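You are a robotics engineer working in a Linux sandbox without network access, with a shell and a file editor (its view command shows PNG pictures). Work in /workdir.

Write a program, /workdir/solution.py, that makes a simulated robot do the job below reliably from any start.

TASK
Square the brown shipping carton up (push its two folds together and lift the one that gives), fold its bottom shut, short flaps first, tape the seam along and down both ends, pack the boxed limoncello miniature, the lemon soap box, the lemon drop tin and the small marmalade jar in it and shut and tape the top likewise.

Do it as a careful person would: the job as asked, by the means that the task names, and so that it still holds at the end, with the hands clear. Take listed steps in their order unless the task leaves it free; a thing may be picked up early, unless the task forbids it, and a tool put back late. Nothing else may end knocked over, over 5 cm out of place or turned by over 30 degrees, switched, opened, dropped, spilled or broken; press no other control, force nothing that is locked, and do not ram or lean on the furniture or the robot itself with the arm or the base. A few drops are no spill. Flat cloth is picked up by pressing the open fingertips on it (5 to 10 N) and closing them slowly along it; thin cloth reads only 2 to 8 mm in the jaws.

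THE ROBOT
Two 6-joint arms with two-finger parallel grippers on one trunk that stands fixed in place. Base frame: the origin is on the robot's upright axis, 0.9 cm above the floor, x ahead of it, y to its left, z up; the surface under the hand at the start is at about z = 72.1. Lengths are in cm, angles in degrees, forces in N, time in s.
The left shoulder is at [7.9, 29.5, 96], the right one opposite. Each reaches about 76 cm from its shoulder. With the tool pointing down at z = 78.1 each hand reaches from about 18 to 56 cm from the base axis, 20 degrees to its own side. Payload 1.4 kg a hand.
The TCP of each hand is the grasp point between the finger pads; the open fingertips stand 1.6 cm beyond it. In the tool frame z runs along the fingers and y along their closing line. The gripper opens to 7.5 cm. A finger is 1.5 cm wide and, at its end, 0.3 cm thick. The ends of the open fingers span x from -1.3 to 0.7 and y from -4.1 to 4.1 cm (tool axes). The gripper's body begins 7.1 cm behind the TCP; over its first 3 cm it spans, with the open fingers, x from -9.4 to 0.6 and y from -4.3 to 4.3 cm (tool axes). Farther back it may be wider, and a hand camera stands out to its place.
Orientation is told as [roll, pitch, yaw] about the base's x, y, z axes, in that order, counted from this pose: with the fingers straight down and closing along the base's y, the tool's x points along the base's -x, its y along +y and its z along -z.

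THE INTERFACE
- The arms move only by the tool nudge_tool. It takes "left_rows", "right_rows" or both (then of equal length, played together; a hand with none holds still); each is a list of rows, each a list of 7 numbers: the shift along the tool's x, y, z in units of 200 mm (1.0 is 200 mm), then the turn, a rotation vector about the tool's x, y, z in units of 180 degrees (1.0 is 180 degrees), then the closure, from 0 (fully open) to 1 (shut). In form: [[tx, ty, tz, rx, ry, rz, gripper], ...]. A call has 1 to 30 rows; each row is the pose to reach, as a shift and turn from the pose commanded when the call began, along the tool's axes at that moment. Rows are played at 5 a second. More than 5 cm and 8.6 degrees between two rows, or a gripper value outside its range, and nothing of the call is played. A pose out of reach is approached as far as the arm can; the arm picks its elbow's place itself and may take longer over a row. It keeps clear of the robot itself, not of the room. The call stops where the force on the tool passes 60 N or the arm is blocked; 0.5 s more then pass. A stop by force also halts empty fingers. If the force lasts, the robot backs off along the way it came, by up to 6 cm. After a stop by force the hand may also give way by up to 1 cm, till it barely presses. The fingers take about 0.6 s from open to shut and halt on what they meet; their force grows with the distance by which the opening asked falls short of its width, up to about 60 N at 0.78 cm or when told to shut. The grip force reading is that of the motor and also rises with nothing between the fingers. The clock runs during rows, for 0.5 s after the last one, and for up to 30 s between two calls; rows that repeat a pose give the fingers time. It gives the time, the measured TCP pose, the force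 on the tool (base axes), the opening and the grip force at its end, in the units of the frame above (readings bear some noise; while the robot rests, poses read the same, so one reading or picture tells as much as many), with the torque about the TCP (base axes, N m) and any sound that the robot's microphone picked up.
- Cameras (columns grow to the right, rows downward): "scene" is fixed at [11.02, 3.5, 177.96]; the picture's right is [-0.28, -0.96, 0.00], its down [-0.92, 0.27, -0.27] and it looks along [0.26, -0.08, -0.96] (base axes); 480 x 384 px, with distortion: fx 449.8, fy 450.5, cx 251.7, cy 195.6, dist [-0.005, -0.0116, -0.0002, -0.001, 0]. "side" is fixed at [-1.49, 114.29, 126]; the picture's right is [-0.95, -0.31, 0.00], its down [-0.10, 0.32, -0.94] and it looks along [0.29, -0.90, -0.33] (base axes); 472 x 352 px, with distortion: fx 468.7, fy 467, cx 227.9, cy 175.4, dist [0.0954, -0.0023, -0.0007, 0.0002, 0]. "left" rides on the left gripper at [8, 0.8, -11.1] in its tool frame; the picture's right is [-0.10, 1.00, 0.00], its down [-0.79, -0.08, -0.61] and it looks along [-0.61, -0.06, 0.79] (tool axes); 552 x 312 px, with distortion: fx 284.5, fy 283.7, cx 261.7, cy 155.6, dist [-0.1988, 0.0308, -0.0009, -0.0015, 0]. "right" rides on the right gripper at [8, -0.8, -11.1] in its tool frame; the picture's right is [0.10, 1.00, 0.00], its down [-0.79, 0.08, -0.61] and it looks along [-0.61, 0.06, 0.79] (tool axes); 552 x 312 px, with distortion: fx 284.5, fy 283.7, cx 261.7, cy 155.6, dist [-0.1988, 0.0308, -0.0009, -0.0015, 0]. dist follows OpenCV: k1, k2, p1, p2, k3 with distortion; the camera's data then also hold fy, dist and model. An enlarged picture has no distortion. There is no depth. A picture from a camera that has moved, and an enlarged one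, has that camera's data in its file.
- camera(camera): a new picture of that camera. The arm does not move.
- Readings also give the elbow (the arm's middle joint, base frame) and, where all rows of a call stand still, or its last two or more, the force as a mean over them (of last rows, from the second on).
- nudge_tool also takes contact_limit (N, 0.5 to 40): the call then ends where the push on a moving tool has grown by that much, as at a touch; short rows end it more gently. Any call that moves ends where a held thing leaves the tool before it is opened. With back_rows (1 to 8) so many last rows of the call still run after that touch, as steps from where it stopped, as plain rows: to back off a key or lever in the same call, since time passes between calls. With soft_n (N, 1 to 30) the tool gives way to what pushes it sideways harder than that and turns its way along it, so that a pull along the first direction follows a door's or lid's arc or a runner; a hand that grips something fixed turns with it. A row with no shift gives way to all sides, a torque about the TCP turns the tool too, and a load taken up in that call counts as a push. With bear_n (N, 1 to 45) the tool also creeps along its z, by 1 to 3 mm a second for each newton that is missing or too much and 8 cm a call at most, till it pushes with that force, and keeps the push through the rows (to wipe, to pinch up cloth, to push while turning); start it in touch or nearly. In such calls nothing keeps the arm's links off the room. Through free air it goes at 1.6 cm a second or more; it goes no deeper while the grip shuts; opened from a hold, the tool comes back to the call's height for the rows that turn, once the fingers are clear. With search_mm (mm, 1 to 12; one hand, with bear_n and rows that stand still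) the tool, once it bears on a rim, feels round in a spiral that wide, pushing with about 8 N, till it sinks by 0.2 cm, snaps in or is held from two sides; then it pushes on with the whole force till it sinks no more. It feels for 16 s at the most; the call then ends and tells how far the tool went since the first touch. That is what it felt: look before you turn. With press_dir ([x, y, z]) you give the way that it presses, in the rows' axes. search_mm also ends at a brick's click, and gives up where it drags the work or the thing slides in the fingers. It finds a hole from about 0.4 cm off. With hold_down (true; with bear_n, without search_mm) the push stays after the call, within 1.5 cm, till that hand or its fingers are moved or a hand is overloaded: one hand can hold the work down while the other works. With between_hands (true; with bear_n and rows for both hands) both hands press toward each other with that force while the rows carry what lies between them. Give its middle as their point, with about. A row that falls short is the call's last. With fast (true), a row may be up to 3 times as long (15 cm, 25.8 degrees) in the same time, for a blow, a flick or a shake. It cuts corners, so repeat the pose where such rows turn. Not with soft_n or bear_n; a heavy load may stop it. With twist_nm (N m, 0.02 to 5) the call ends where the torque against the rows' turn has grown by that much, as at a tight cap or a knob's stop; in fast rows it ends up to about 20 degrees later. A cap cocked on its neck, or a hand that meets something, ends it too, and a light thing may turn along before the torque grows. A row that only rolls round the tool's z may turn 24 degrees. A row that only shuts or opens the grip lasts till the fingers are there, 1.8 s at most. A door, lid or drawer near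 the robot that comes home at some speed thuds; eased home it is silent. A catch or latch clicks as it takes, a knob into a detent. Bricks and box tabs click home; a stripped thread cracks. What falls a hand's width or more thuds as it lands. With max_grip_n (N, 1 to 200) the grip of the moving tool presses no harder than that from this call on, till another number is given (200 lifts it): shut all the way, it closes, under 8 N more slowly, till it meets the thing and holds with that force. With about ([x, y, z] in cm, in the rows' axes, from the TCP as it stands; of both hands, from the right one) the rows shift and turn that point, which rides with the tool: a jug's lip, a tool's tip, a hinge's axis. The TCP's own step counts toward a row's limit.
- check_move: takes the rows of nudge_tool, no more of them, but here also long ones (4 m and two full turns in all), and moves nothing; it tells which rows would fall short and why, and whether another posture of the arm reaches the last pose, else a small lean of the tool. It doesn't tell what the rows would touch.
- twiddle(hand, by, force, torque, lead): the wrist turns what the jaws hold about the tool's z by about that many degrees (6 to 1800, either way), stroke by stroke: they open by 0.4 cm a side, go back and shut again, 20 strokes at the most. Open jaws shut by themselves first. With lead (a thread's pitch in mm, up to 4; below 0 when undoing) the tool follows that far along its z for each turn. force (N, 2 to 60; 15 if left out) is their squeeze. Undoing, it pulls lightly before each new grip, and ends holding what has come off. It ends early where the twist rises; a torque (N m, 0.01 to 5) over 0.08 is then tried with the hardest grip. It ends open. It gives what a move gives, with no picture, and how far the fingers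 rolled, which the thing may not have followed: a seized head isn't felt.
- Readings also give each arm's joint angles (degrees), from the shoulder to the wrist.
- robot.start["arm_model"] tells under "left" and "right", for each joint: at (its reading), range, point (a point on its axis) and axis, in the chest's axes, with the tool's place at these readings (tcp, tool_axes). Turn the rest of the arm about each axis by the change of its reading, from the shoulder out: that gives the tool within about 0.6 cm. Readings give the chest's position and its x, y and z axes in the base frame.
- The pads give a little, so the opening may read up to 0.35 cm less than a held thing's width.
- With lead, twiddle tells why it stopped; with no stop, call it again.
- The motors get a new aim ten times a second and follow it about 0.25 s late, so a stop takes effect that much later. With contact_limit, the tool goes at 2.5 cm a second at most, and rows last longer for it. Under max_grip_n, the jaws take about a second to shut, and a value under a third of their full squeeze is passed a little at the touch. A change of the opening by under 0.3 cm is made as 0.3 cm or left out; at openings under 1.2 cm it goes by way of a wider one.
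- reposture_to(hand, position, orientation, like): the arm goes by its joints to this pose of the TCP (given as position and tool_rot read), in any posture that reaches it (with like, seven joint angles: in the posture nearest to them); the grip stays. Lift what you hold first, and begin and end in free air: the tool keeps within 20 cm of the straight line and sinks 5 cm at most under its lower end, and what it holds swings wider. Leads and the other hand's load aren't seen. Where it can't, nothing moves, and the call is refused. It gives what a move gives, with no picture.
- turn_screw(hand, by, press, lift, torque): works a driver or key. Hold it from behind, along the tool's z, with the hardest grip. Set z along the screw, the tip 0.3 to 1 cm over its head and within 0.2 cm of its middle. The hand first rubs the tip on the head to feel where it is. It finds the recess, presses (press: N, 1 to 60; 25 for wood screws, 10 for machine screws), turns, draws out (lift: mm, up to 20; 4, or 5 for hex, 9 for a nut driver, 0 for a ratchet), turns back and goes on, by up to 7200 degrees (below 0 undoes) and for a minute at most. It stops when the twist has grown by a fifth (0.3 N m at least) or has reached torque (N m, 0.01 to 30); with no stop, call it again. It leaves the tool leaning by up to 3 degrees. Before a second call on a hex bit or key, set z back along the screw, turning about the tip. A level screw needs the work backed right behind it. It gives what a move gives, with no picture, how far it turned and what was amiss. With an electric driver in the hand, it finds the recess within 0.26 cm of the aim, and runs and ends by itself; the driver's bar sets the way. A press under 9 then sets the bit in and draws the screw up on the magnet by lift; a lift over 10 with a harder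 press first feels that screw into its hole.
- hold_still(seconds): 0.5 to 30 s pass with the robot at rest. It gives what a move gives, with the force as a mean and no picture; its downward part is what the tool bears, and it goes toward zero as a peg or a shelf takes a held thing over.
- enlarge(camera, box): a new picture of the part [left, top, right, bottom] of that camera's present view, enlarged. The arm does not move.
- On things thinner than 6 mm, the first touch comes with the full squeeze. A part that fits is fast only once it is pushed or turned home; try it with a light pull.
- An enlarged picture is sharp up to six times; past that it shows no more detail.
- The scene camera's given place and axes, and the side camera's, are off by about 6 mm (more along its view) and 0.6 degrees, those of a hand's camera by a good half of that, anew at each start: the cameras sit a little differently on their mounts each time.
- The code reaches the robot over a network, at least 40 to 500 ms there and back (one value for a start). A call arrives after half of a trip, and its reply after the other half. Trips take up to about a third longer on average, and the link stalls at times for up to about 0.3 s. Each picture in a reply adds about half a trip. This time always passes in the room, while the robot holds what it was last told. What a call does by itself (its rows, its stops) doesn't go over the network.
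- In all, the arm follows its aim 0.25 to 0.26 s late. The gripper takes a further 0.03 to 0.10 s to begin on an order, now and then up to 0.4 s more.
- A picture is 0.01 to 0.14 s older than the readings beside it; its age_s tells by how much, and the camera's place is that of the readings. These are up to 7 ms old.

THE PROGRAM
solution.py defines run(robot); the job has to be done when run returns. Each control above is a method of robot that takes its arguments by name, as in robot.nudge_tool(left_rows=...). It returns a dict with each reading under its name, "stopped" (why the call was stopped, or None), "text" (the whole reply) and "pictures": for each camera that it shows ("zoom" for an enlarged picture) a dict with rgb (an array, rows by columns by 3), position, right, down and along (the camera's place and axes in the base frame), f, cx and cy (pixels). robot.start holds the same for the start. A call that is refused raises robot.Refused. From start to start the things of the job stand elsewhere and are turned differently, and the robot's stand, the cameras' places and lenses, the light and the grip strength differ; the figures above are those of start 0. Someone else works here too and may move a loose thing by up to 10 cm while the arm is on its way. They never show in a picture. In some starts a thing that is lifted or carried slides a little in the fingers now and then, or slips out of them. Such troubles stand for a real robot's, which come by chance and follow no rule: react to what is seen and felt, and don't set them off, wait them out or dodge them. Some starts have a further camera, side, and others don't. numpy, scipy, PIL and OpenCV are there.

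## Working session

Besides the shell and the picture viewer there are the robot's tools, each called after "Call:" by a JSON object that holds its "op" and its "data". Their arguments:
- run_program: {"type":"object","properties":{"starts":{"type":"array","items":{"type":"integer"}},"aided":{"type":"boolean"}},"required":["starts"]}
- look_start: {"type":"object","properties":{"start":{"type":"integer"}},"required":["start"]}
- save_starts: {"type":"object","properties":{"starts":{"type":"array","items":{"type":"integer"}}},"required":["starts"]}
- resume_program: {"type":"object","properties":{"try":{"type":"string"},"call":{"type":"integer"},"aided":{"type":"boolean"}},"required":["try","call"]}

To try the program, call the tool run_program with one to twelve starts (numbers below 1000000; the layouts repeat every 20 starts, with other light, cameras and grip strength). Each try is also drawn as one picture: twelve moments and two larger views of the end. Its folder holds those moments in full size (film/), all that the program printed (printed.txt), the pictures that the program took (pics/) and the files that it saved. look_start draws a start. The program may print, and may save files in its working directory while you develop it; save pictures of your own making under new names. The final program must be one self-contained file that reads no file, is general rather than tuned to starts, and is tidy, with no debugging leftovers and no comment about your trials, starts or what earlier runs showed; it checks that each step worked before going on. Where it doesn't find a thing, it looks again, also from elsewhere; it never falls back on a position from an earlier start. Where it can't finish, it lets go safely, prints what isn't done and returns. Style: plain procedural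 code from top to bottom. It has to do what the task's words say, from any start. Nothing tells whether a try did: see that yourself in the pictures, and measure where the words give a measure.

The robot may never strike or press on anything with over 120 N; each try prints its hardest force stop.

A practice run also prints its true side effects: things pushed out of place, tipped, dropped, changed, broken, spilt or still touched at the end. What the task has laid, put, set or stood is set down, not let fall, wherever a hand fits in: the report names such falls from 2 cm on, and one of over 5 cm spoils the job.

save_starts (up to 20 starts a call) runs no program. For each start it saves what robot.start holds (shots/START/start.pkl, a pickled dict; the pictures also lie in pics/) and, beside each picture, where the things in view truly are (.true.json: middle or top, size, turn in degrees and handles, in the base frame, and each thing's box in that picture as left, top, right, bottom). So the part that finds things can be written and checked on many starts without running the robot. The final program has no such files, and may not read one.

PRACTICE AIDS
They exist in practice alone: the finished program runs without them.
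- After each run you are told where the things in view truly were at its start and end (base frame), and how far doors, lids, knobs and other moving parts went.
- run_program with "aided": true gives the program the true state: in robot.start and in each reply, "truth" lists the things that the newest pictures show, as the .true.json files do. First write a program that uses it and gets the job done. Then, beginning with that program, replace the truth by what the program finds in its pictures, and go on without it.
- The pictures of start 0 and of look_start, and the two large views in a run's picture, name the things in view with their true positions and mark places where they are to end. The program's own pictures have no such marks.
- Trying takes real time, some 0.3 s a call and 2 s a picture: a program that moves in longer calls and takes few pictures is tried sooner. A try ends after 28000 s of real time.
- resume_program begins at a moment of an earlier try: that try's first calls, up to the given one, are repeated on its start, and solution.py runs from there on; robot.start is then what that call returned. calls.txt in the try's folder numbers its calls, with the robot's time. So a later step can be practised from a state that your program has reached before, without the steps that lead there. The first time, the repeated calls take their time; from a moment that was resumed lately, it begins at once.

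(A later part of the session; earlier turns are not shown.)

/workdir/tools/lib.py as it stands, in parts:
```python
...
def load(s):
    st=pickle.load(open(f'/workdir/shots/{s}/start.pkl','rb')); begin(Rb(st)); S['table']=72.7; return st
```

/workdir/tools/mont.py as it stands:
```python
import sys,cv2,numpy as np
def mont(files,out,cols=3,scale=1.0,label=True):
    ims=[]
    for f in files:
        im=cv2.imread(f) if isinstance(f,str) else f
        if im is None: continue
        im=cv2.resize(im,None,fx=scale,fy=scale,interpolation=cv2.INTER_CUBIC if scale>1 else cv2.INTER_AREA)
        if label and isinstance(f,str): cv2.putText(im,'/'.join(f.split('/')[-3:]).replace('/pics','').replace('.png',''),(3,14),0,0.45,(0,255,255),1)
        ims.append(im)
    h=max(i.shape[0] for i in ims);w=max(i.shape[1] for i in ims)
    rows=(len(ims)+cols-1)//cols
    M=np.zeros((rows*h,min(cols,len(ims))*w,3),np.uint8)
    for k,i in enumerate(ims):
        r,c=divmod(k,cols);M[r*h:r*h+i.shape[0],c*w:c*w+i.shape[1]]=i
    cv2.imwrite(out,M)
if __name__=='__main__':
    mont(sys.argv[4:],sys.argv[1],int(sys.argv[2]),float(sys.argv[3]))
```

```bash
cd /workdir && cat src/handle.py src/see.py
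```

```text
# ---------------------------------------------------------------- turning the carton and folding its flaps

SHORT, LONG = ('left', 'right'), ('front', 'back')


def resting(K, angle=90.0, folds=None):
    """The pose, raised or lowered till the carton stands on the bench."""
    lowest = min(at(T, CUBE * half)[:, 2].min() for T, half in panels(K, angle, S['folds'] if folds is None else folds).values())
    return shifted(K, (S['table'] - lowest) * UP)


def fit_carton(K, views, spread, angle_spread, flaps, flap_spread):
    """How well the carton fits the views when it stands near this pose, and its state (pose, angle, folds) then."""
    def state(v):
        folds = {**S['folds'], **dict(zip(flaps, v[4:]))}
        return resting(shifted(turned(K, K[:3, 3], UP, v[2]), (*v[:2], 0)), v[3], folds), v[3], folds

    found, share, _ = fit_edges(lambda v: (list(panels(*state(v)).values()), [view['pose'] for view in views]),
                                [0, 0, 0, S['angle']] + [S['folds'].get(flap, 0) for flap in flaps],
                                [spread, spread, 4 * spread, angle_spread] + [flap_spread] * len(flaps), views, (45, 20, 8, 3, 2))
    return share, state(found)


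def see_carton(poses=None, spread=1.5, angle_spread=2.0, flaps=(), flap_spread=15.0):
    """Finds the carton again, first where it should be and then farther off, with its squareness and these flaps' angles."""
    poses, dice, best = poses or [S['carton']], np.random.default_rng(0), (0, None)
    views = [look('scene', poses[0][:3, 3], 26)]
    for wide in np.linspace(0, 1, 25) ** 0.5:
        for K in poses:
            K = shifted(turned(K, K[:3, 3], UP, 35 * wide * dice.normal()), 7 * wide * dice.normal(size=3))
            best = max(best, fit_carton(K, views, spread + 2 * wide, angle_spread + 8 * wide, flaps, flap_spread), key=lambda fit: fit[0])
        if best[0] > 0.6:
            break
    if best[0] < 0.4:
        raise Failed('the carton is not to be seen')
    note_carton(*best[1])
    if S.get('verbose'):
        print('   seen', fm(S['carton'][:3, 3]), 'az %.0f' % heading(S['carton'][:3, 0]), fm([S['angle']] + [S['folds'][f] for f in flaps]), 'share %.2f wide %.1f' % (best[0], wide))
    return S['carton']


def carton_is_at(K):
    """Whether the scene camera shows the carton in about this pose."""
    view = look('scene', K[:3, 3], 26)
    share = fit_edges(lambda v: (list(panels(K @ small_move(v), v[6], S['folds']).values()), [view['pose']]),
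                      [0] * 6 + [90], (0.7, 0.7, 0.7, 2.5, 2.5, 2.5, 3), [view], (16, 6, 3, 2))[1]
    print('%.2f' % share, end=' ')
    return share > 0.45


def surroundings(states, handled=()):
    """Settings for the clearance of a path along which the carton goes through these states (pose, angle, folds)."""
    shapes = [panels(*state) for state in states]
    moving = {name: (np.array([shape[name][0] for shape in shapes]), half) for name, (_, half) in shapes[0].items()}
    still = [box for name, thing in S['things'].items() if name != 'carton' for box in thing]
    return {'boxes': still + [box for name, box in moving.items() if name not in handled], 'handled': [moving[name] for name in handled]}


def flap_grips(flap):
    """Tool poses, in the carton's frame, that take a flap by its faces, and the way out from it."""
    F, half = panels(np.eye(4), S['angle'], S['folds'])[flap]
    out = vec(0, ENDS[flap[1]], 0)
    return [(F @ placed(out * (FLAP / 2 - 2.8) + (along * (half[0] - 2.5), 0, 0), rot(UP, slant) @ axes(-out, (side, 0, 0))), F[:3, :3] @ out,
             -abs(along) - abs(slant) / 60) for along in np.linspace(-1, 1, 7) for slant in range(-60, 61, 10) for side in (1, -1)]


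def carry_carton(goal, flaps, lift=0.0):
    """A hand takes the carton by one of these flaps and sets it down in another pose; tells whether it stands so."""
    K, goal, opening = S['carton'], resting(goal, S['angle']), 6.5
    way = [shifted(resting(between(K, goal, k / 9), S['angle']), lift * (3 < k < 9) * UP) for k in range(10)]
    scene = surroundings([(T, S['angle'], S['folds']) for T in [K] + way + [goal]])
    paths, bonus, loose = [], [], []
    for G, out, liking in [g for flap in flaps for g in flap_grips(flap)]:
        for first, last in [(0, 9)] if K[2, :3] @ goal[2, :3] > 0.9 else [(a, b) for a in range(4) for b in (8, 9)]:
            held = [placed(at(T @ G, (0, 0, -1)), (way[np.clip(k, first, last)] @ G)[:3, :3], (0, 0, -1)) for k, T in enumerate(way)]
            paths.append([shifted(held[0], 5 * K[:3, :3] @ out)] + held + [shifted(held[-1], 4.5 * goal[:3, :3] @ out)])
            bonus.append(liking - 0.2 * first + 0.4 * last)
            loose.append((first, last))
    picks = {hand: choose(hand, np.array(paths), np.array(bonus), 2, opening=opening, partner=False, **scene) for hand in HANDS}
    hand = max(HANDS, key=lambda h: picks[h][1])
    path, (first, last) = paths[picks[hand][0]], loose[picks[hand][0]]
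    park(other(hand))
    travel(hand, path[0], opening)
    move(speed=6, **{hand: path[1]})
    move(speed=8, **{hand: path[1:first + 2]})
    grip(wait=5, **{hand: 0})
    for T in path[first + 2:last + 2]:
        move(speed=10, turn_speed=25, **{hand: T})
    grip(**{hand: opening})
    move(speed=8, **{hand: path[-2:]})
    note_carton(goal, S['angle'])
    park(hand)
    see_carton(poses=[goal, resting(pose(goal[:3, 3], K[:3, :3]))], angle_spread=4)
    return S['carton'][2, :3] @ goal[2, :3] > 0.9


def flap_point(flap, angle, along, radius, off=0.3):
    """A point just off the outer face of a flap that stands at this angle."""
    return at(panels(S['carton'], S['angle'], {flap: angle})[flap][0], (along, ENDS[flap[1]] * (radius - FLAP / 2), -BOARD / 2 - off))


def best_hand(paths, bonus=0.0, enough=2.0, hands=HANDS, **settings):
    """The hand that can best follow one of these paths, and that path's number; the other hand is parked."""
    picks = {hand: choose(hand, np.array(paths), bonus, enough, partner=False, **settings) for hand in hands}
    hand = max(hands, key=lambda h: picks[h][1])
    park(other(hand))
    return hand, picks[hand][0]


def with_flap(flap, angle):
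    return S['carton'], S['angle'], {**S['folds'], flap: angle}


def bend(flap, angle):
    """A hand takes a flap by its faces and turns it about its crease."""
    K, opening, now = S['carton'], 3.5, S['folds'].get(flap, 0.0)
    rest = resting_angle(angle)
    angles = [now, *np.linspace(now, angle, 5), rest, rest]
    turns = [panels(*with_flap(flap, a))[flap][0] @ inv(panels(*with_flap(flap, now))[flap][0]) @ K for a in angles]
    grips = flap_grips(flap)
    paths = [[T @ shifted(G, 4.5 * out * (k in (0, 7))) for k, T in enumerate(turns)] for G, out, _ in grips]
    hand, k = best_hand(paths, np.array([g[2] for g in grips]) / 3, opening=opening, **surroundings([with_flap(flap, a) for a in angles]))
    path = paths[k]
    travel(hand, path[0], opening)
    move(speed=6, **{hand: path[1]})
    grip(wait=5, **{hand: 0})
    move(speed=6, turn_speed=25, wait=2, **{hand: path[2:6]}); true_carton('bent %.2f' % gap(hand)); shot()
    move(speed=6, turn_speed=25, **{hand: path[6]})
    grip(**{hand: opening})
    move(speed=8, **{hand: path[7]}); true_carton('free')
    note_carton(*with_flap(flap, rest))


def resting_angle(angle):
    """How far a flap stays bent after it has been bent so far."""
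    return 0.6 * angle - 5


def fold_pair(walls, end, angle, stiffness):
    """The closed fingers of both hands push two opposite flaps in together, so that the carton stays where it is."""
    order = sorted(walls, key=lambda wall: panels(S['carton'])[wall][0][:3, 3] @ vec(0.7, -1, 0))
    flaps = {hand: (wall, end) for hand, wall in zip(HANDS, order)}
    now = min(S['folds'].get(flap, 0.0) for flap in flaps.values())
    angles = [now - 22, *np.linspace(now, angle, 6)]
    scene = surroundings([(S['carton'], S['angle'], {**S['folds'], **{flap: max(a, now) for flap in flaps.values()}}) for a in angles], flaps.values())
    turns, alongs = slanted(range(0, 360, 15), (5, 12, 18, 24, 32, 40, 50), range(0, 360, 20)), (-3, -1.5, 0, 1.5, 3)

    def radius(a):
        return np.interp(a, (90, 140), (5.8, 4.2))

    paths = {hand: np.concatenate([placed([flap_point(flap, a, along, radius(a)) for a in angles], turns) for along in alongs]) for hand, flap in flaps.items()}
    bonus = np.concatenate([-3 * turns[:, 2, 2] - 0.15 * abs(along) for along in alongs])
    paths = choose_pair(paths, {hand: bonus for hand in HANDS}, opening=0.1, touching=True, **scene)

    def aim(hand, a, pushing):
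        flap = flaps[hand]
        T = shifted(paths[hand][1], flap_point(flap, a, 0, radius(a)) - flap_point(flap, now, 0, radius(now)))
        torque = pushing * stiffness * np.clip(a - now + 5, 0, 0.4 * a + 8)
        return pressing(hand, T, (torque / radius(a) * panels(*with_flap(flap, a))[flap][0][:3, 2], TIP))

    for hand in HANDS:
        travel(hand, paths[hand][0], 0.1)
    for part in np.array_split(np.linspace(now - 15, angle, 16), 4):
        move(speed=5, wait=1, **{hand: [aim(hand, a, True) for a in part] for hand in HANDS}); true_carton('%.0f' % part[-1])
    shot()
    move(speed=8, **{hand: [aim(hand, a, False) for a in np.linspace(angle, resting_angle(angle) - 20, 8)] for hand in HANDS})
    true_carton('free')
    note_carton(S['carton'], S['angle'], {**S['folds'], **{flap: resting_angle(angle) for flap in flaps.values()}})
    park(*HANDS)


def crease(flap, angle):
    """The open jaws go down over a bent flap and its wall and press the two together."""
    now, radius = S['folds'][flap], 4.6
    angles = [now - 25, now, 100, 125]
    inward = panels(S['carton'], S['angle'])[flap[0]][0][:3, 2]
    paths, spots, bonus = [], [], []
    for side in (1, -1):
        for along in (-4.5, -3, -1.5, 0, 1.5, 3, 4.5):
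            for tilt in range(-30, 31, 5):
                for lean in (-8, 0, 8):
                    R = axes(-UP, np.cross(UP, side * inward)) @ rot((1, 0, 0), lean) @ rot((0, 1, 0), tilt)
                    spots.append((side, along))
                    paths.append(placed([flap_point(flap, a, along, radius) for a in angles], R, TIP + (0, side * 3.9, 0)))
                    bonus.append(-abs(tilt) / 30 - abs(lean) / 10)
    hand, k = best_hand(paths, np.array(bonus), opening=FULL_GAP, touching=True, **surroundings([with_flap(flap, max(a, now)) for a in angles], [flap]))
    path, (side, along) = list(paths[k]), spots[k]
    travel(hand, path[0], FULL_GAP)
    move(speed=4, **{hand: [pressing(hand, T, (-5 * (a > now) * UP, TIP)) for T, a in zip(path[1:], angles[1:])]})
    opening = radius * math.sin(math.radians(angle)) + BOARD
    T = placed(flap_point(flap, angle, along, radius, 0), path[0][:3, :3], TIP + (0, side * opening / 2, 0))
    move(speed=3, gaps={hand: opening}, wait=4, **{hand: pressing(hand, T, (-4 * UP, TIP))}); print('pinched %.2f of %.2f' % (gap(hand), opening), fl(), end='; ')
    move(speed=3, gaps={hand: FULL_GAP}, **{hand: path[-1]})
    move(speed=8, **{hand: shifted(path[-1], 10 * UP)}); true_carton('free')
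    note_carton(*with_flap(flap, resting_angle(angle)))


def seam_point(end, along, rise=0.0):
    return at(S['carton'], (along, ENDS[end] * (HEIGHT / 2 + BOARD / 2 + rise), 0))


def hold_shut(end, along):
    """The open fingers of the left hand, one on either side of the seam, press both long flaps down."""
    K, flaps = S['carton'], [(wall, end) for wall in LONG]
    turns = np.array([rot(K[:3, 2], lean) @ axes(-UP, side * K[:3, 0]) for side in (1, -1) for lean in range(-50, 51, 5)])
    paths = placed([seam_point(end, along, 9), seam_point(end, along)], turns)
    shut = (K, S['angle'], {**S['folds'], **{flap: 90 for flap in flaps}})
    above, T = paths[choose('left', paths, bonus=3 * turns[:, 2, 2], opening=FULL_GAP, touching=True, **surroundings([(K, S['angle'], S['folds']), shut], flaps))[0]]
    travel('left', above, FULL_GAP)
    move(speed=4, wait=2, left=[shifted(T, 5 * UP), pressing('left', shifted(T, 2 * UP), (-7 * UP, TIP)), pressing('left', T, (-16 * UP, TIP))])
    note_carton(*shut)
    return T
# ---------------------------------------------------------------- pictures

def project(view, points, camera=None):
    """Pixels and depths of points."""
    p = at(inv(view['pose'] if camera is None else camera), points)
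    depth = np.maximum(p[..., 2], 0.5)
    x, y = np.clip(p[..., 0] / depth, -2.5, 2.5), np.clip(p[..., 1] / depth, -2.5, 2.5)
    k1, k2, p1, p2, k3 = view['dist']
    r = x * x + y * y
    gain = 1 + np.polyval([k3, k2, k1, 0], np.minimum(r, 2.5))
    bent = np.stack([x * gain + 2 * p1 * x * y + p2 * (r + 2 * x * x), y * gain + p1 * (r + 2 * y * y) + 2 * p2 * x * y], -1)
    return bent * view['focal'] + view['centre'], p[..., 2]


def sample(image, pixels, outside=0):
    pixels = np.asarray(pixels, np.float32)
    grid = pixels.reshape(-1, 1, 2) if pixels.ndim < 3 else pixels
    found = cv2.remap(np.asarray(image, np.float32), grid, None, cv2.INTER_LINEAR, borderValue=(outside,) * 3)
    return found.reshape(pixels.shape[:-1] + image.shape[2:])


CUBE = np.array([(x, y, z) for x in (-1, 1) for y in (-1, 1) for z in (-1, 1)], float)
STAR = np.vstack([np.eye(3), -np.eye(3), CUBE / math.sqrt(3)])
ROBOT_PARTS = (range(0, PALM, 2), range(1, PALM, 2), range(PALM, PALM + 12), range(PALM + 12, PALM + 15), [PALM + 15],
               range(-13, -9), range(-10, -3), range(-4, 0), [-1, PALM + 10])


def paint(mask, view, points):
    """Marks the outline of these points in a mask."""
    pixels, depth = project(view, points)
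    if (depth > 2.5).sum() > 2:
        cv2.fillConvexPoly(mask, cv2.convexHull(pixels[depth > 2.5].round().astype(np.int32)), 1)
    return mask


def camera_pose(view):
    carrier = corrected(view['owner'], view['read']) if view['owner'] in HANDS else np.eye(4)
    return carrier @ view['given'] @ S['mounts'][view['owner']]


def view_of(picture, owner):
    """A picture with its camera, its warmth and brightness, and a mask of where the robot shows in it."""
    rgb = np.asarray(picture['rgb'], np.float32)
    view = {'pose': pose(picture['position'], axes(picture['along'], picture['right'])), 'rgb': rgb,
            'focal': vec(picture['f'], picture.get('fy') or picture['f']), 'centre': vec(picture['cx'], picture['cy']),
            'dist': vec(*picture['dist']) if picture.get('dist') is not None else np.zeros(5)}
    view['owner'] = owner
    if owner in HANDS:
        view['read'] = read_pose(owner)
    view['given'] = inv(view.get('read', np.eye(4))) @ view['pose']
    view['pose'] = camera_pose(view)
    soft = np.log(cv2.GaussianBlur(rgb, (0, 0), 0.6) + 8)
    view['warmth'], view['light'] = soft[..., 0] - soft[..., 2], soft[..., :2].mean(-1)
    view['hidden'] = np.zeros(rgb.shape[:2], np.uint8)
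    for hand in HANDS:
        _, middles, radii = arm_balls(hand, measured(hand), gap(hand))
        for part in ROBOT_PARTS[:3] if hand == owner else ROBOT_PARTS:
            grown = radii[part] + (0.45 if hand == owner else 1.0)
            paint(view['hidden'], view, (middles[part, None] + STAR * grown[:, None, None]).reshape(-1, 3))
    return view


def look(camera='scene', middle=None, radius=26.0):
    """A new view; of the scene camera, enlarged round a point if one is given."""
    if middle is None:
        return view_of(S['robot'].camera(camera=camera)['pictures'][camera], camera)
    whole = view_of(S['robot'].start['pictures']['scene'], 'scene') if 'whole' not in S else S['whole']
    pixel, depth = project(whole, middle)
    size = vec(*whole['rgb'].shape[1::-1])
    half = size * min(0.5, whole['focal'][0] * radius / depth / size.min())
    pixel = np.clip(pixel, half, size - half)
    box = [int(v) for v in np.r_[pixel - half, pixel + half]]
    return view_of(S['robot'].enlarge(camera='scene', box=box)['pictures']['zoom'], 'scene')


MAP_CELL = 0.5
MAP = np.stack(np.meshgrid(np.arange(-5, 105, MAP_CELL), np.arange(-105, 65, MAP_CELL), 0.0, indexing='ij'), -1)[:, :, 0]


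def from_above(view, image, height, outside=0):
    """An image of the view laid on the map, as if all that it shows lay at this height."""
    return sample(image, project(view, MAP + UP * height)[0], outside)


def stamp(yaw, low, high):
    """A turned rectangle, given by two corners, as a kernel that takes the mean over the map."""
    cells = np.arange(-60, 61) * MAP_CELL
    local = np.stack(np.meshgrid(cells, cells, indexing='ij'), -1) @ rot(UP, yaw)[:2, :2]
    inside = ((local >= low) & (local <= high)).all(-1).astype(np.float32)
    return inside / inside.sum()


def mean_over(image, kernel):
    return cv2.filter2D(np.asarray(image, np.float32), -1, kernel, borderType=cv2.BORDER_CONSTANT)


# ---------------------------------------------------------------- fitting boxes to pictures

def cast(eye, targets, boxes):
    """For rays from the eye through the targets: the share of the way to the first hit, and the box and face axis hit."""
    share, which, face = np.full(len(targets), np.inf), np.full(len(targets), -1), np.zeros(len(targets), int)
    for i, (T, half) in enumerate(boxes):
        start, way = at(inv(T), eye), (targets - eye) @ T[:3, :3] + 1e-9
        a, b = (-half - start) / way, (half - start) / way
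        enter = np.minimum(a, b)
        hit = (enter.max(1) < np.maximum(a, b).min(1)) & (enter.max(1) < share) & (enter.max(1) > 0)
        share[hit], which[hit], face[hit] = enter.max(1)[hit], i, enter.argmax(1)[hit]
    return share, which, face


def edge_marks(view, camera, boxes):
    """Points on the visible edges of card panels: box, own place, normal in the picture and weights of the three cues."""
    which, local, along = [], [], []
    for i, (T, half) in enumerate(boxes):
        for axis in (0, 1):
            steps = np.linspace(0.4 - half[axis], half[axis] - 0.4, int(2.5 * half[axis]))
            for corner in CUBE[CUBE[:, axis] > 0] * half * (1 - np.eye(3)[axis]):
                local.append(corner + np.outer(steps, np.eye(3)[axis]))
                which += [i] * len(steps)
                along += [T[:3, axis]] * len(steps)
    which, local, along = np.array(which), np.vstack(local), np.array(along)
    points, eye = mark_places(boxes, which, local), camera[:3, 3]
    pixels, depth = project(view, points, camera)
    aside = np.cross(along, points - eye)
    aside *= (0.6 * depth / view['focal'][0] / np.linalg.norm(aside, axis=1))[:, None]
    normal = project(view, points + aside, camera)[0] - pixels
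    normal /= np.linalg.norm(normal, axis=1)[:, None] + 1e-9
    (_, box_a, face_a), (_, box_b, face_b) = cast(eye, points - aside, boxes), cast(eye, points + aside, boxes)
    facing = np.array([T[:3, 2] for T, _ in boxes])
    inner = (box_a >= 0) & (box_b >= 0)
    flap = np.array([abs(half[1] - FLAP / 2) < 0.3 for _, half in boxes] + [False])
    cut = (flap[box_a] & (face_a < 2)) * 1.0 - (flap[box_b] & (face_b < 2))
    outline = ((box_b >= 0) * 1.0 - (box_a >= 0)) * np.where(cut == 0, 1, 0.4)
    crease = inner & (face_a == 2) & (face_b == 2) & (np.abs((facing[box_a] * facing[box_b]).sum(1)) < 0.9)
    cues = np.column_stack([outline, 0.6 * cut, crease])
    keep = cues.any(1) & (depth > 3) & (sample(view['hidden'], pixels, 1) == 0) & ((1 - cast(eye, points, boxes)[0]) * depth < 0.05)
    return which[keep], local[keep], normal[keep], cues[keep]


def mark_places(boxes, which, local):
    T = np.array([box[0] for box in boxes])[which]
    return np.einsum('nij,nj->ni', T[:, :3, :3], local) + T[:, :3, 3]


def edge_scores(view, pixels, normal, cues, reach):
    """How much each place, in half pixels along each mark's normal, looks like its edge (0 to 1)."""
    line = pixels[:, None] + normal[:, None] * np.arange(-reach - 1, reach + 1.1, 0.5)[:, None]
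    warmth, light, hidden = sample(view['warmth'], line), sample(view['light'], line), sample(view['hidden'], line, 1) > 0
    warmth, light = (warmth[:, 4:] - warmth[:, :-4]) / 0.12, (light[:, 4:] - light[:, :-4]) / 0.15
    step = np.maximum(cues[:, :1] * warmth + cues[:, 1:2] * light + cues[:, 2:] * np.abs(light), 0)
    return np.where(hidden[:, 4:] | hidden[:, :-4], 0.1, step ** 2 / (1 + step ** 2))


def best_shift(scores, slopes, middle, spread):
    """The change of the unknowns that brings most marks on to edges, by a random search that narrows."""
    dice = np.random.default_rng(0)
    mean, cover, half = middle * 0, np.diag(spread ** 2), scores.shape[1] // 2
    cover *= min(1, (half / 4) ** 2 / np.mean((slopes ** 2) @ spread ** 2))
    for blur in np.geomspace(half / 5, 1.5, 9):
        table = ndimage.gaussian_filter1d(ndimage.maximum_filter1d(scores, 1 + int(blur), 1), blur / 1.5, 1, mode='constant')
        tries = dice.multivariate_normal(mean, cover, 500)
        place = np.clip(np.round(2 * tries @ slopes.T).astype(int) + half, 0, 2 * half)
        merit = table[np.arange(len(table)), place].mean(1) - 0.004 * (((tries - middle) / spread) ** 2).sum(1)
        elite = tries[np.argsort(-merit)[:50]]
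        mean, cover = elite.mean(0), 0.85 * np.atleast_2d(np.cov(elite.T)) + 0.15 * cover
    return mean


def fit_edges(model, guess, spread, views, reaches=(30, 12, 3, 2)):
    """Fits the unknowns of model(x) -> (boxes, cameras); gives them, the share of marks on edges and their information."""
    x, spread = np.array(guess, float), np.array(spread, float)
    for reach in reaches:
        boxes, cameras = model(x)
        marks = [edge_marks(view, camera, boxes) for view, camera in zip(views, cameras)]
        used = [i for i, m in enumerate(marks) if len(m[0]) > 10]
        if not used:
            return x, 0.0, np.diag(spread ** -2)

        def pixels(values):
            boxes, cameras = model(values)
            return [project(views[i], mark_places(boxes, *marks[i][:2]), cameras[i])[0] for i in used]

        now, normal = pixels(x), np.vstack([marks[i][2] for i in used])
        slopes = np.column_stack([((np.vstack(pixels(x + d)) - np.vstack(now)) * normal).sum(1) for d in np.eye(len(x)) * 0.01]) / 0.01
        scores = np.vstack([edge_scores(views[i], p, *marks[i][2:], reach) for i, p in zip(used, now)])
        if reach > 4:
            x = x + best_shift(scores, slopes, guess - x, spread)
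            continue
        sharp = (scores / (1 - scores) + 1e-6) ** 3
        offset = sharp @ np.arange(-reach, reach + 0.1, 0.5) / sharp.sum(1)
        change = 0 * x
        for _ in range(6):
            weight = scores.max(1) ** 2 / (1 + ((offset - slopes @ change) / 0.7) ** 2) ** 2
            information = 0.1 * (slopes.T * weight) @ slopes + np.diag(spread ** -2)
            change = np.linalg.solve(information, 0.1 * slopes.T @ (weight * offset) + (guess - x) / spread ** 2)
        x = x + change
    return x, np.mean((scores.max(1) > 0.4) & (np.abs(offset - slopes @ change) < 1.2)), information
```

```bash
cd /workdir && cat src/find.py src/square.py exp/e10.py; cat tools/build.py tools/dry.py tools/last.py; ls exp
```

```text
# ---------------------------------------------------------------- finding the flat carton, and calibration on it

FLAT_ANGLE = 2.0


def lying(x, y, yaw, angle, table):
    """The pose of the carton as it lies on its front wall."""
    return pose((x, y, table + BOARD + WIDTH / 2 * math.sin(math.radians(angle))), rot(UP, yaw))


def bench_colour(view):
    """Warmth of the bare bench top in this view."""
    near = (np.abs(MAP[..., :2] - (52, -15)) < (20, 35)).all(-1) & (from_above(view, view['hidden'], S['table'], 1) == 0)
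    counts, steps = np.histogram(from_above(view, view['warmth'], S['table'])[near], 40, (-0.4, 0.4))
    return steps[np.argmax(ndimage.gaussian_filter1d(counts * 1.0, 1.5))] + 0.01


def find_flat_carton(view):
    """Pose of the flat carton, the bench height by its size, and how well it fits."""
    z = S['table'] + 1
    seen = from_above(view, view['hidden'], z, 1) == 0
    warmth = from_above(view, view['warmth'], z) - bench_colour(view)
    light = from_above(view, view['light'], z) - np.percentile(view['light'], 75)
    card = np.where((warmth > 0.3) & (warmth < 1.1) & (light > -0.6), 1.0, -1.0) * seen
    tries = []
    for yaw in range(0, 180, 4):
        inner, outer = stamp(yaw, (-18.5, -12.5), (18.5, 12.5)), stamp(yaw, (-22.5, -16.5), (22.5, 16.5))
        merit = mean_over(card, 2.0 * (inner > 0) - (outer > 0))
        tries.append((merit.max(), yaw, *MAP[np.unravel_index(merit.argmax(), merit.shape)][:2]))
    _, yaw, x, y = max(tries)
    print_of = [np.std(warmth[seen & (np.linalg.norm(MAP - vec(x, y, 0) - s * 7 * toward(yaw), axis=-1) < 6)]) for s in (1, -1)]
    yaw = wrap(yaw + 180 * (print_of[1] > print_of[0]))
    found, share, _ = fit_edges(lambda v: (list(panels(lying(*v[:3], FLAT_ANGLE, v[3]), FLAT_ANGLE).values()), [view['pose']]),
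                                (x, y, yaw, S['table']), (1, 1, 3, 1), [view], (10, 3, 2))
    return lying(*found[:3], FLAT_ANGLE, found[3]), found[3], share


def fingertip_pixels(views):
    """Where the tips of the open fingers show in the views of one hand: (point of the tool, pixel) pairs."""
    light, pairs = np.median([v['light'] for v in views], 0), []
    for side in (1, -1):
        tip = vec(0.7, 3.87 * side, 1.6)
        corner = project(views[0], tip, views[0]['given'])[0].astype(int) - 32
        patch = light[corner[1]:corner[1] + 75, corner[0]:corner[0] + 64]
        dark, bright = np.percentile(patch[50:], 10), np.median(patch[:25])
        labels, count = ndimage.label(patch < (dark + bright) / 2)
        rows, columns = np.nonzero(labels == 1 + np.argmax(np.bincount(labels[-1], minlength=2)[1:]))
        if bright - dark > 0.3 and len(rows) and rows.min() > 1:
            pairs.append((tip, corner + vec(columns[rows <= rows.min() + 1].mean(), rows.min() - 0.5)))
    return pairs


def viewpoints(hand, target, count):
    """Clear hand poses, as unlike each other as may be, from which the hand's camera sees a point."""
    q = np.random.default_rng(0).uniform((-40, -30, 35, -75, 30, -105), (85, 80, 150, 78, 150, 105), (250000, 6))
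    T = tool_pose(hand, q)
    sight = target - T[:, :3, 3] - T[:, :3, :3] @ vec(8, 0, -11.1)
    far = np.linalg.norm(sight, axis=1)
    good = ((T[:, :3, :3] @ unit((-0.5, 0, 0.87)) * sight).sum(1) > 0.99 * far) & (far > 25) & (far < 36) & (-sight[:, 2] > 0.6 * far)
    q, T = q[good], T[good]
    q = q[(clearance(hand, T, FULL_GAP)[1] > 5) & (np.abs(solve_arm(hand, T)[0] - q).max(1) < 1)]
    if len(q) < count:
        raise Failed('the %s hand gets no view of the carton' % hand)
    picks = [np.argmin(q[:, 5])]
    while len(picks) < count:
        picks.append(np.argmax(np.linalg.norm((q[:, None] - q[picks]) / q.std(0), axis=2).min(1)))
    return tool_pose(hand, q[sorted(picks, key=lambda i: q[i, 5])])


def small_move(v):
    return pose(v[:3], from_rotvec(v[3:6]))


def adjust(K, views, reaches):
    """Finds joint offsets, camera mounts and bench height from views of the flat carton; gives the carton's pose."""
    boxes, fixes = list(panels(K, FLAT_ANGLE).values()), []
    for view in views:
        view['pose'] = camera_pose(view)
        x, share, information = fit_edges(lambda v: (boxes, [view['pose'] @ small_move(v)]), np.zeros(6), (1.5, 1.5, 1.5, 4, 4, 4),
                                          [view], reaches)
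        if share > 0.5:
            fixes.append((view, inv(view['pose'] @ small_move(x)) @ K, np.linalg.cholesky(information).T))
    if any(sum(view['owner'] == hand for view, _, _ in fixes) < 3 for hand in HANDS):
        raise Failed('the hand cameras do not show the carton well')
    own = {hand: [view for view in views if view['owner'] == hand] for hand in HANDS}
    tips = [(own[hand][0], *pair) for hand in HANDS for pair in fingertip_pixels(own[hand])]
    guess = np.r_[K[:2, 3], heading(K[:3, 0]), S['table'], np.zeros(30)]
    spread = np.r_[2, 2, 3, 2, np.tile((0.7, 0.8, 0.9, 2.5, 2.5, 2.5), 2), np.tile((0.3, 0.3, 0.45, 0.35, 0.35, 0.35), 3) * np.repeat((1, 1, 1.6), 6)]

    def take(x):
        S['offsets'] = {'left': x[4:10], 'right': x[10:16]}
        S['mounts'] = {'left': small_move(x[16:]), 'right': small_move(x[22:]), 'scene': small_move(x[28:])}
        S['table'] = x[3]
        return lying(*x[:3], FLAT_ANGLE, x[3])

    def misfit(x):
        back, parts = inv(take(x)), [(x - guess) / spread]
        for view, carton_seen, weight in fixes:
            miss = carton_seen @ back @ camera_pose(view)
            parts.append(weight @ np.r_[miss[:3, 3], rotvec(miss[:3, :3])])
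        for view, tip, pixel in tips:
            parts.append(project(view, tip, view['given'] @ S['mounts'][view['owner']])[0] - pixel)
        return np.concatenate(parts)

    found = optimize.least_squares(misfit, guess, loss='soft_l1', f_scale=2, x_scale=spread, max_nfev=15)
    if S.get('verbose'):
        print('   calibrated on', len(fixes), 'of', len(views), 'tips', len(tips), 'cost %.0f' % found.cost, 'table %.2f' % found.x[3], np.round(found.x[4:16], 1))
    return take(found.x)


def park(*hands):
    for hand in hands:
        T = tool_pose(hand, vec(-25, -25, 85, 70, 90, 0))
        if apart(T, S['aim'][hand])[0] > 3:
            travel(hand, T)


def calibrate(K):
    """Looks at the flat carton from many postures, to learn where the hands and cameras truly are."""
    views = []
    for hand in HANDS:
        for T in viewpoints(hand, K[:3, 3], 9):
            travel(hand, T, FULL_GAP)
            note(S['robot'].hold_still(seconds=0.5))
            views.append(look(hand))
        park(hand)
    views.append(look('scene', K[:3, 3]))
    for reaches in ((45, 20, 8, 3, 2), (6, 3, 2, 2)):
        K = adjust(K, views, reaches)
    S['aim'] = {hand: corrected(hand, S['sent'][hand]) for hand in HANDS}
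    return K, views
# ---------------------------------------------------------------- squaring the carton

def note_carton(K, angle, folds=None):
    S['carton'], S['angle'] = K, angle
    S['folds'] = S.get('folds', {}) if folds is None else folds
    S['things']['carton'] = list(panels(K, angle, S['folds']).values())


def see_lying(angle, angle_spread, spread=1.5):
    """Finds the carton again as it lies on its front wall; gives the frame of that wall's middle on the bench."""
    wall = bench_frame()
    view = look('scene', S['carton'][:3, 3], 30)

    def carton(v):
        return lying(*(vec(*v[:2], 0) + WIDTH / 2 * math.cos(math.radians(v[3])) * toward(v[2]))[:2], v[2], v[3], S['table'])

    found, share, _ = fit_edges(lambda v: (list(panels(carton(v), v[3]).values()), [view['pose']]),
                                (*wall[:2, 3], heading(wall[:3, 0]), angle), (spread, spread, 4 * spread, angle_spread), [view], (45, 20, 8, 3, 2))
    if S.get('verbose'):
        print('   lying', np.round(carton(found)[:3, 3], 1), np.round(found[2:], 1), 'share %.2f' % share)
    note_carton(carton(found), found[3])
    return bench_frame()


def bench_frame():
    C = S['carton'] @ pose((-WIDTH / 2 * math.cos(math.radians(S['angle'])), 0, 0))
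    C[2, 3] = S['table']
    return C


def feel_bench(hand, T, spot):
    """Lowers a fingertip from just above the bench on to it; how much higher than thought it stands there."""
    move(speed=6, **{hand: shifted(T, 0.8 * UP)})
    move(speed=2, wait=2, **{hand: pressing(hand, shifted(T, -0.2 * UP), (-2 * UP, spot))})
    return at(measured(hand), spot)[2] - S['table']


def pin_lower_flap():
    """Slips a fingertip of the left hand between the two layers and presses the lower flap on the bench."""
    C, spot = bench_frame(), TIP + (0, -4, 0)
    edge = -HEIGHT / 2 - FLAP
    turns = slanted(heading(C[:3, 1]) - np.arange(0, 51, 10), (44, 48, 52, 56), [-90])
    R = turns[choose('left', placed(at(C, [(2, edge - 1.5, 0), (2, edge + 2, 0.4)]), turns, spot), enough=1.5, opening=FULL_GAP,
                     touching=True, bonus=2 * turns[:, :, 2] @ C[:3, 1])[0]]

    def tip_at(y, z):
        return placed(at(C, (2, edge + y, z)), R, spot)

    travel('left', tip_at(-1.5, 4), FULL_GAP)
    rise = feel_bench('left', tip_at(-1.5, 0), spot)
    dbg('table', 'left', spot, C)
    move(left=[tip_at(-1.5, rise + 1), tip_at(-0.6, rise + 0.8)], speed=2, wait=1)
    dbg('up', 'left', spot, C)
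    rise -= at(measured('left'), spot)[2] - S['table'] - rise - 0.8
    move(left=[tip_at(0.6, rise + 0.75)], speed=1.5)
    dbg('in', 'left', spot, C); look('left')
    move(left=[tip_at(2.6, rise + 0.15)], speed=1.5)
    dbg('in', 'left', spot, C); look('left')
    move(left=pressing('left', measured('left'), (-6 * UP, spot)), speed=3, wait=1)
    dbg('press', 'left', spot, C); look('left')


def fold_lifter(C, points):
    """The turn of the right hand with which its lower finger goes under the raised fold, and that finger's tip."""
    spot = TIP + (0, -3.9, 0)
    turns = slanted(heading(-C[:3, 0]) + np.arange(-30, 11, 10), (34, 40, 46), (-105, -90, -75, -60))
    face = turns[:, :, 1] @ C[:3, :3]
    return turns[choose('right', placed(at(C, points), turns, spot), enough=1.5, opening=FULL_GAP, touching=True,
                        bonus=face[:, 2] - 3 * np.abs(face[:, 1]))[0]], spot


def fold_place(angle, reach=WIDTH):
    return vec(LENGTH / 2 + reach * math.cos(math.radians(angle)), 0, reach * math.sin(math.radians(angle)))


def lift_fold():
    """With the lower flap pinned, lifts the raised fold so that the creases start to give."""
    C = see_lying(FLAT_ANGLE, 0.1)
    R, spot = fold_lifter(C, [(27.5, -3, 0), (23, -3, 7)])

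    def tip_at(x, z):
        return placed(at(C, (x, -3, z)), R, spot)

    travel('right', tip_at(27.5, 4), FULL_GAP)
    rise = feel_bench('right', tip_at(27.5, 0), spot)
    move(right=[tip_at(27.3, rise), tip_at(25, rise)], speed=2)
    dbg('under', 'right', spot, C)
    move(right=[tip_at(24.7, rise + 2), tip_at(24, rise + 5)], speed=3, wait=1)
    dbg('lifted', 'right', spot, C); shot(); true_carton('lifted')
    move(right=[tip_at(25.5, rise + 1), tip_at(28, rise + 1)], speed=4)
    there = measured('left')
    move(left=[there, shifted(there, -2.5 * C[:3, 1] + 0.5 * UP), shifted(there, -4 * C[:3, 1] + 5 * UP)], speed=5)


def push_folds(goal=85):
    """The left hand stands against the left fold while the right one pushes the other fold toward it and up."""
    C = bench_frame()
    turns = slanted(heading(C[:3, 0]) + np.arange(0, 61, 10), (20, 25, 30, 35, 40), range(30, 106, 15))
    face = turns[:, :, 1] @ C[:3, :3]
    face *= np.sign(face[:, :1])
    P = placed(at(C, [(-12.3, 0, 5), (-12.3, 0, 0)]), turns)
    stop = P[choose('left', P, enough=1.5, opening=0.1, touching=True, bonus=-3 * np.abs(face[:, 2] - 0.3) - 2 * np.abs(face[:, 1]))[0]]
    travel('left', stop[0], 0.1)
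    move(left=[stop[1], pressing('left', stop[1], (-5 * UP, TIP))], speed=5)
    R, spot = fold_lifter(C, [(27.5, 0, 1), fold_place(goal, 13.5)])
    move(right=[placed(at(C, p), R, spot) for p in ((28, 0, 0.6), (23, 0, 0.6))], speed=4)
    for p in [(21.5, 0, 0.8), (20, 0, 1.5), (18.5, 0, 3), (17.5, 0, 6), (16.5, 0, 9), fold_place(70, 13) - (2, 0, 0), fold_place(goal, 13) - (2, 0, 0)]:
        move(right=placed(at(C, p), R, spot), speed=3)
        dbg('', 'left', TIP, C, end=' '); dbg('', 'right', spot, C, end=' '); true_carton('')
    shot()
    move(right=[placed(at(C, p), R, spot) for p in (fold_place(60, 13), fold_place(30, 14), (27, 0, 4))], speed=6)
    move(left=[stop[1], shifted(stop[0], -2 * C[:3, 0])])
#use base plan see find square dev
def run(robot):
    robot=dev_begin(robot,STATE); S['whole']=look(); note_carton(S['carton'],2); C=see_lying(2,0.1)
    e=C[:3,0]
    turns = slanted(heading(C[:3, 0]) + np.arange(0, 31, 10), (30,35), range(-30, 31, 15))
    face = turns[:, :, 1] @ C[:3, :3]
    P = placed(at(C, [(-11.8, -1, 5), (-11.8, -1, 0)]), turns)
    stop = P[choose('left', P, enough=1, opening=6, touching=True, bonus=-10 * np.abs(face[:, 2]) - 5 * np.abs(face[:, 0]))[0]]
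    travel('left', stop[0], 6)
    move(left=[stop[1], pressing('left', stop[1], (-5 * UP, TIP))], speed=5)
    turns = slanted(heading(-C[:3, 0]) + np.arange(-30, 1, 10), (35, 40,45,50,55,60), range(-30, 31, 15))
    face = turns[:, :, 1] @ C[:3, :3]
    P = placed(at(C, [(27.5, 0, 5), (27.5, 0, 0),fold_place(90)]), turns)
    R = turns[choose('right', P, enough=1, opening=6, touching=True, bonus=-10 * np.abs(face[:, 2]) - 5 * np.abs(face[:, 0])+turns[:,2,2])[0]]
    travel('right',placed(at(C,(27.5,-1,3)),R),6)
    move(right=[placed(at(C,p),R) for p in ((27.5,-1,0.1),(24,-1,0.1))],speed=3)
    for a,F in ((2,23),(12,23),(22,20),(35,15),(50,11),(65,9),(80,7)):
        move(left=pressing('left',stop[1],(-10*UP+0.9*F*e,TIP)),right=pressing('right',placed(at(C,fold_place(a)-(1,1,0.5)),R),(-F*e,TIP)),speed=4,wait=2)
    shot()
    move(right=[placed(at(C,p),R) for p in (fold_place(45,16),fold_place(20,17))],speed=6); true_carton('free')
    move(left=[stop[1],shifted(stop[0],-2*e+5*UP)])
    C=see_lying(28,10)
    S['R']=R; checkpoint('open')
    turns=slanted(heading(C[:3,1])-np.arange(0,51,10),(40,45,50,55,60),range(-90,91,15))
    RL=turns[choose('left',placed(at(C,[(2,-15,3),(2,-11.3,0.4)]),turns),enough=1.5,opening=0.1,touching=True)[0]]
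    travel('left',placed(at(C,(2,-15,3)),RL),0.1)
    move(left=[placed(at(C,p),RL) for p in ((2,-14,1.5),(2,-11.3,1.5))],speed=4)
    move(left=pressing('left',placed(at(C,(2,-11.3,0.3)),RL),(-12*UP,TIP)),speed=4); true_carton('pinned')
    move(right=[placed(at(C,p),R) for p in ((28,-2,1),(24,-2,1))],speed=6); shot()
    def to(*angles,r=13):
        move(right=[placed(at(C,fold_place(a,r)-(0,2,0)),R) for a in angles],speed=8,wait=2)
    to(20,40,60,80,95); dbg('', 'right', TIP, C, end=' '); true_carton('95'); to(70,50,30); true_carton('free')
    to(50,70,95); note(robot.hold_still(seconds=20)); true_carton('95 held'); to(70,50,30); true_carton('free'); note(robot.hold_still(seconds=20)); true_carton('later')
    checkpoint('pinned'); to(50,70,95)
    for a in (120,140,150):
        to(*range(a-45,a+1,15)); dbg('', 'right', TIP, C, end=' '); true_carton(str(a)); shot(); to(*range(a-15,a-76,-15)); true_carton('free')
    checkpoint('over')
"""build.py exp/x.py [checkpoint.pkl]: solution.py = library + experiment"""
import sys,base64,zlib,re
exp=open(sys.argv[1]).read()
m=re.match(r'#use (.*)',exp)
parts=m.group(1).split() if m else ['base','dev']
out=''.join(open(f'/workdir/src/{p}.py').read()+'\n' for p in parts)
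state=repr(base64.b64encode(zlib.compress(open(sys.argv[2],'rb').read())).decode()) if len(sys.argv)>2 else 'None'
out+=f'STATE = {state}\n'+exp
compile(out,'solution.py','exec')
open('/workdir/solution.py','w').write(out)
"""dry.py START: plays solution.py against an ideal stand-in robot to catch reach errors and typos."""
import sys,pickle,runpy,json,glob,numpy as np,os
s=int(sys.argv[1]); G=runpy.run_path('/workdir/solution.py'); G=G['run'].__globals__
st=pickle.load(open(f'/workdir/shots/{s}/start.pkl','rb'))
st['truth']=[t for f in glob.glob(f'/workdir/shots/{s}/pics/*.true.json') for t in json.load(open(f))['things']]
def reply():
    r=dict(st);r['truth']=[];r['text']='clock'
    for h in ('left','right'):
        T=G['S']['sent'][h]; r[h+'_position']=list(T[:3,3]); r[h+'_tool_rot']=list(G['Rotation'].from_matrix(T[:3,:3]@G['FINGERS_DOWN']).as_euler('xyz',degrees=True)); r[h+'_finger_gap']=G['S']['gap'][h]
    return r
class R:
    start=st
    class Refused(Exception):pass
    def __getattr__(self,n):
        def c(**k):
            r=reply(); r['pictures']=dict(st['pictures'],zoom=st['pictures']['scene']); return r
        return c
if G.get('STATE'):
    import base64,zlib
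    R.start=dict(pickle.loads(zlib.decompress(base64.b64decode(G['STATE'])))[0]['reading'])
os.chdir('/tmp'); G['adjust']=lambda K,*a:K; G['fit_edges']=lambda m,g,*a:(np.array(g,float),1,None); G['true_carton']=lambda *a:(G['S']['carton'],90,G['S']['folds'])
if len(sys.argv)<3: G['print']=lambda *a,**k:None
G['run'](R()); print('dry ok')
import sys,glob
sys.path.insert(0,'/workdir/tools');from mont import mont
d=sorted(glob.glob('/workdir/runs/*'),key=lambda s:int(s.split('/')[-1].split('_')[0]))[-1]
cols=int(sys.argv[1]) if len(sys.argv)>1 else 4
sc=float(sys.argv[2]) if len(sys.argv)>2 else 1
fs=[f for f in sorted(glob.glob(d+'/pics/*.png')) if '/000_' not in f]
if len(sys.argv)>3: fs=eval('fs['+sys.argv[3]+']')
if fs: mont(fs,'/workdir/view/a.png',cols,sc)
print(d,len(fs))
c1.py
e1.py
e10.py
e11.py
e12.py
e13.py
e14.py
e15.py
e16.py
e17.py
e18.py
e19.py
e2.py
e3.py
e4.py
e5.py
e6.py
e7.py
e8.py
e9.py
g1.py
g2.py
t1.py
```

View /workdir/start0/pics/000_scene.png

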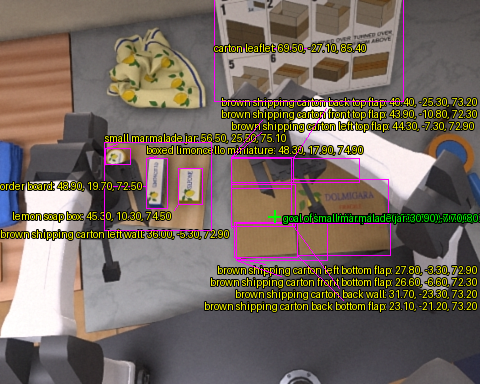

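```bash
cd /workdir && ls runs | tail -30 | tr '\n' ' '; ls runs/045_start15 runs/045_start15/film; cat exp/g2.py; cat tools/film.py; ls view; python3 -c "
import json,glob
for f in sorted(glob.glob('shots/15/pics/*scene.true.json')):
    for t in json.load(open(f))['things']:
        if 'tape' in t['name'] or 'goal' in t['name']: print(t)
"
```

```text
018_start15 019_start11 019_start15 019_start5 020_start15 021_start15 022_start15 023_start15 024_start15 025_start15 026_start15 027_start15 028_start15 029_start15 030_start15 031_start15 032_start15 033_start15 034_start15 035_start15 036_start15 037_start15 038_start15 039_start15 040_start15 041_start15 042_start15 043_start15 044_start15 045_start15 runs/045_start15:
calls.txt
ck_bent.pkl
ck_held.pkl
ck_long.pkl
film
film.png
log.pkl
pics
printed.txt
solution.py

runs/045_start15/film:
00_452s.png
01_477s.png
02_503s.png
03_503s.png
04_529s.png
05_557s.png
06_567s.png
07_602s.png
08_641s.png
09_641s.png
10_680s.png
11_683s.png
def run(robot):
    robot=dev_begin(robot,STATE)
    H=S['H']; u=toward(160); com=at(inv(H),(-1,-0.5,2.5))
    RL=axes(lean(vec(0.6,-1,0),30),vec(-0.2,1,0))
    L=lambda z: eased('left',tip((47,-5,z),RL))
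    move(left=[L(85),L(74.5),pressing('left',L(74.5),(-8*UP,TIP))],gaps={'left':7.5},wait=2); show('hold','left')
    def A(s,z,th,w=4.7): return pressing('right',gun_at(vec(52,-30,73.1+1.2+z)+u*s,u,th)@H,(UP*4.7,com),(UP*(w-4.7),at(inv(H),ROLLER)))
    def rep(t):
        G=measured('right')@inv(H)
        print(t,'roller',fm(at(G,ROLLER)),'axis',fm(G[:3,2],2),'F',fm(force('right')))
    move(right=A(0,3,45),wait=3); rep('above')
    move(right=A(0,0,45,2),speed=3,wait=3); rep('on')
    move(right=A(0,0,45,-6),speed=3,wait=8); rep('pressed'); robot.camera(camera='left')
    for s in (3,6,10):
        move(right=A(s,0,45,-6),speed=3,wait=3); rep(s)
    move(right=A(11,4,45),speed=3,wait=3); rep('lift');robot.camera(camera='left'); peek('scene',vec(50,-27,75),18)
    u=toward(130)
    def A(s,z,th,w=4.7): return pressing('right',gun_at(vec(43,-34,73.1+1.2+z)+u*s,u,th)@H,(UP*4.7,com),(UP*(w-4.7),at(inv(H),ROLLER)))
    for th in (0,-10,-20,-30,-40):
        for az in (100,130,160,190): print(th,az,fm(solve_arm('right',gun_at(vec(43,-33,74.3),toward(az),th)@H)[1]),end='; ')
import sys,glob
sys.path.insert(0,'/workdir/tools');from mont import mont
d=sorted(glob.glob('/workdir/runs/*'),key=lambda s:int(s.split('/')[-1].split('_')[0]))[-1] if len(sys.argv)<5 else glob.glob('/workdir/runs/%s*'%sys.argv[4])[0]
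fs=eval('sorted(glob.glob(d+"/film/*"))['+sys.argv[3]+']')
mont(fs,'/workdir/view/a.png',int(sys.argv[1]),float(sys.argv[2]))
a.png
b.png
```

```bash
cd /workdir && python3 tools/film.py 2 1.3 '-2:'; cat runs/045_start15/printed.txt | tail -12; python3 -c "
import json,glob
for s in (0,15):
  for f in sorted(glob.glob('shots/%d/pics/*.true.json'%s)):
    for t in json.load(open(f))['things']:
        if 'tape' in t['name'] or 'goal' in t['name']: print(f[-18:],t)
" | cut -c1-330 | head -14; cat tools/lib.py
```

```text
   choose r free 6.0 room 40 z (0.37 0.37 -0.85) q (4 16 107 32 70 24)
[258] 22 carton (45.5 -17.8 84.7) e az -27 z 0.00 fz -1.00 nz 0.00 ang 89.3  fb=21 rb=84 bb=24 lb=84
[259] 44 carton (45.5 -17.8 84.7) e az -27 z -0.00 fz -1.00 nz 0.00 ang 89.9  fb=38 rb=86 bb=38 lb=86
[260] 66 carton (45.5 -17.8 84.7) e az -27 z -0.00 fz -1.00 nz -0.00 ang 89.9  fb=55 rb=87 bb=54 lb=87
[261] 88 carton (45.5 -17.9 84.7) e az -27 z -0.00 fz -1.00 nz -0.00 ang 89.9  fb=84 rb=89 bb=82 lb=89
[263] free carton (45.6 -18.0 84.7) e az -26 z -0.00 fz -1.00 nz 0.00 ang 88.2  fb=45 rb=88 bb=43 lb=88
   seen (45.7 -17.7 83.9) az -26 (88.3 43.4 47.7) share 0.78 wide 0.0
CHECKPOINT long call 267 clock 666.7
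   choose l free 2.0 room 20 z (0.69 -0.33 -0.64) q (57 43 73 18 113 21)
[270] held carton (45.6 -18.0 84.7) e az -26 z -0.00 fz -1.00 nz 0.00 ang 88.3  fb=90 rb=90 bb=90 lb=90
[270]  l (41.9 -15.9 90.3) err (5.2 -6.4 10.8) rot (-18 -15 2) F (-2 2 15) gap 7.5
CHECKPOINT held call 272 clock 683.3
import sys,os
sys.path.insert(0,'/workdir/tools')
from mont import mont
for _p in os.environ.get('PARTS','base plan see find dev').split(): exec(compile(open(f'/workdir/src/{_p}.py').read(),_p,'exec'))
def draw(view,boxes,camera=None,im=None,col=None):
    im=view['rgb'][:,:,::-1].astype(np.uint8).copy() if im is None else im
    camera=view['pose'] if camera is None else camera
    w,l,n,c=edge_marks(view,camera,boxes)
    if len(w):
        for p,k in zip(project(view,mark_places(boxes,w,l),camera)[0],np.abs(c).argmax(1)): cv2.circle(im,tuple((p*8).round().astype(int)),6,col or [(0,0,255),(0,255,0),(255,0,0)][k],-1,cv2.LINE_AA,3)
    cv2.drawContours(im,cv2.findContours(view['hidden'],cv2.RETR_LIST,cv2.CHAIN_APPROX_NONE)[0],-1,(255,255,0),1)
    return im
class Rb:
    def __init__(s,st): s.start=st
def load(s):
    st=pickle.load(open(f'/workdir/shots/{s}/start.pkl','rb')); begin(Rb(st)); S['table']=72.7; return st
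```

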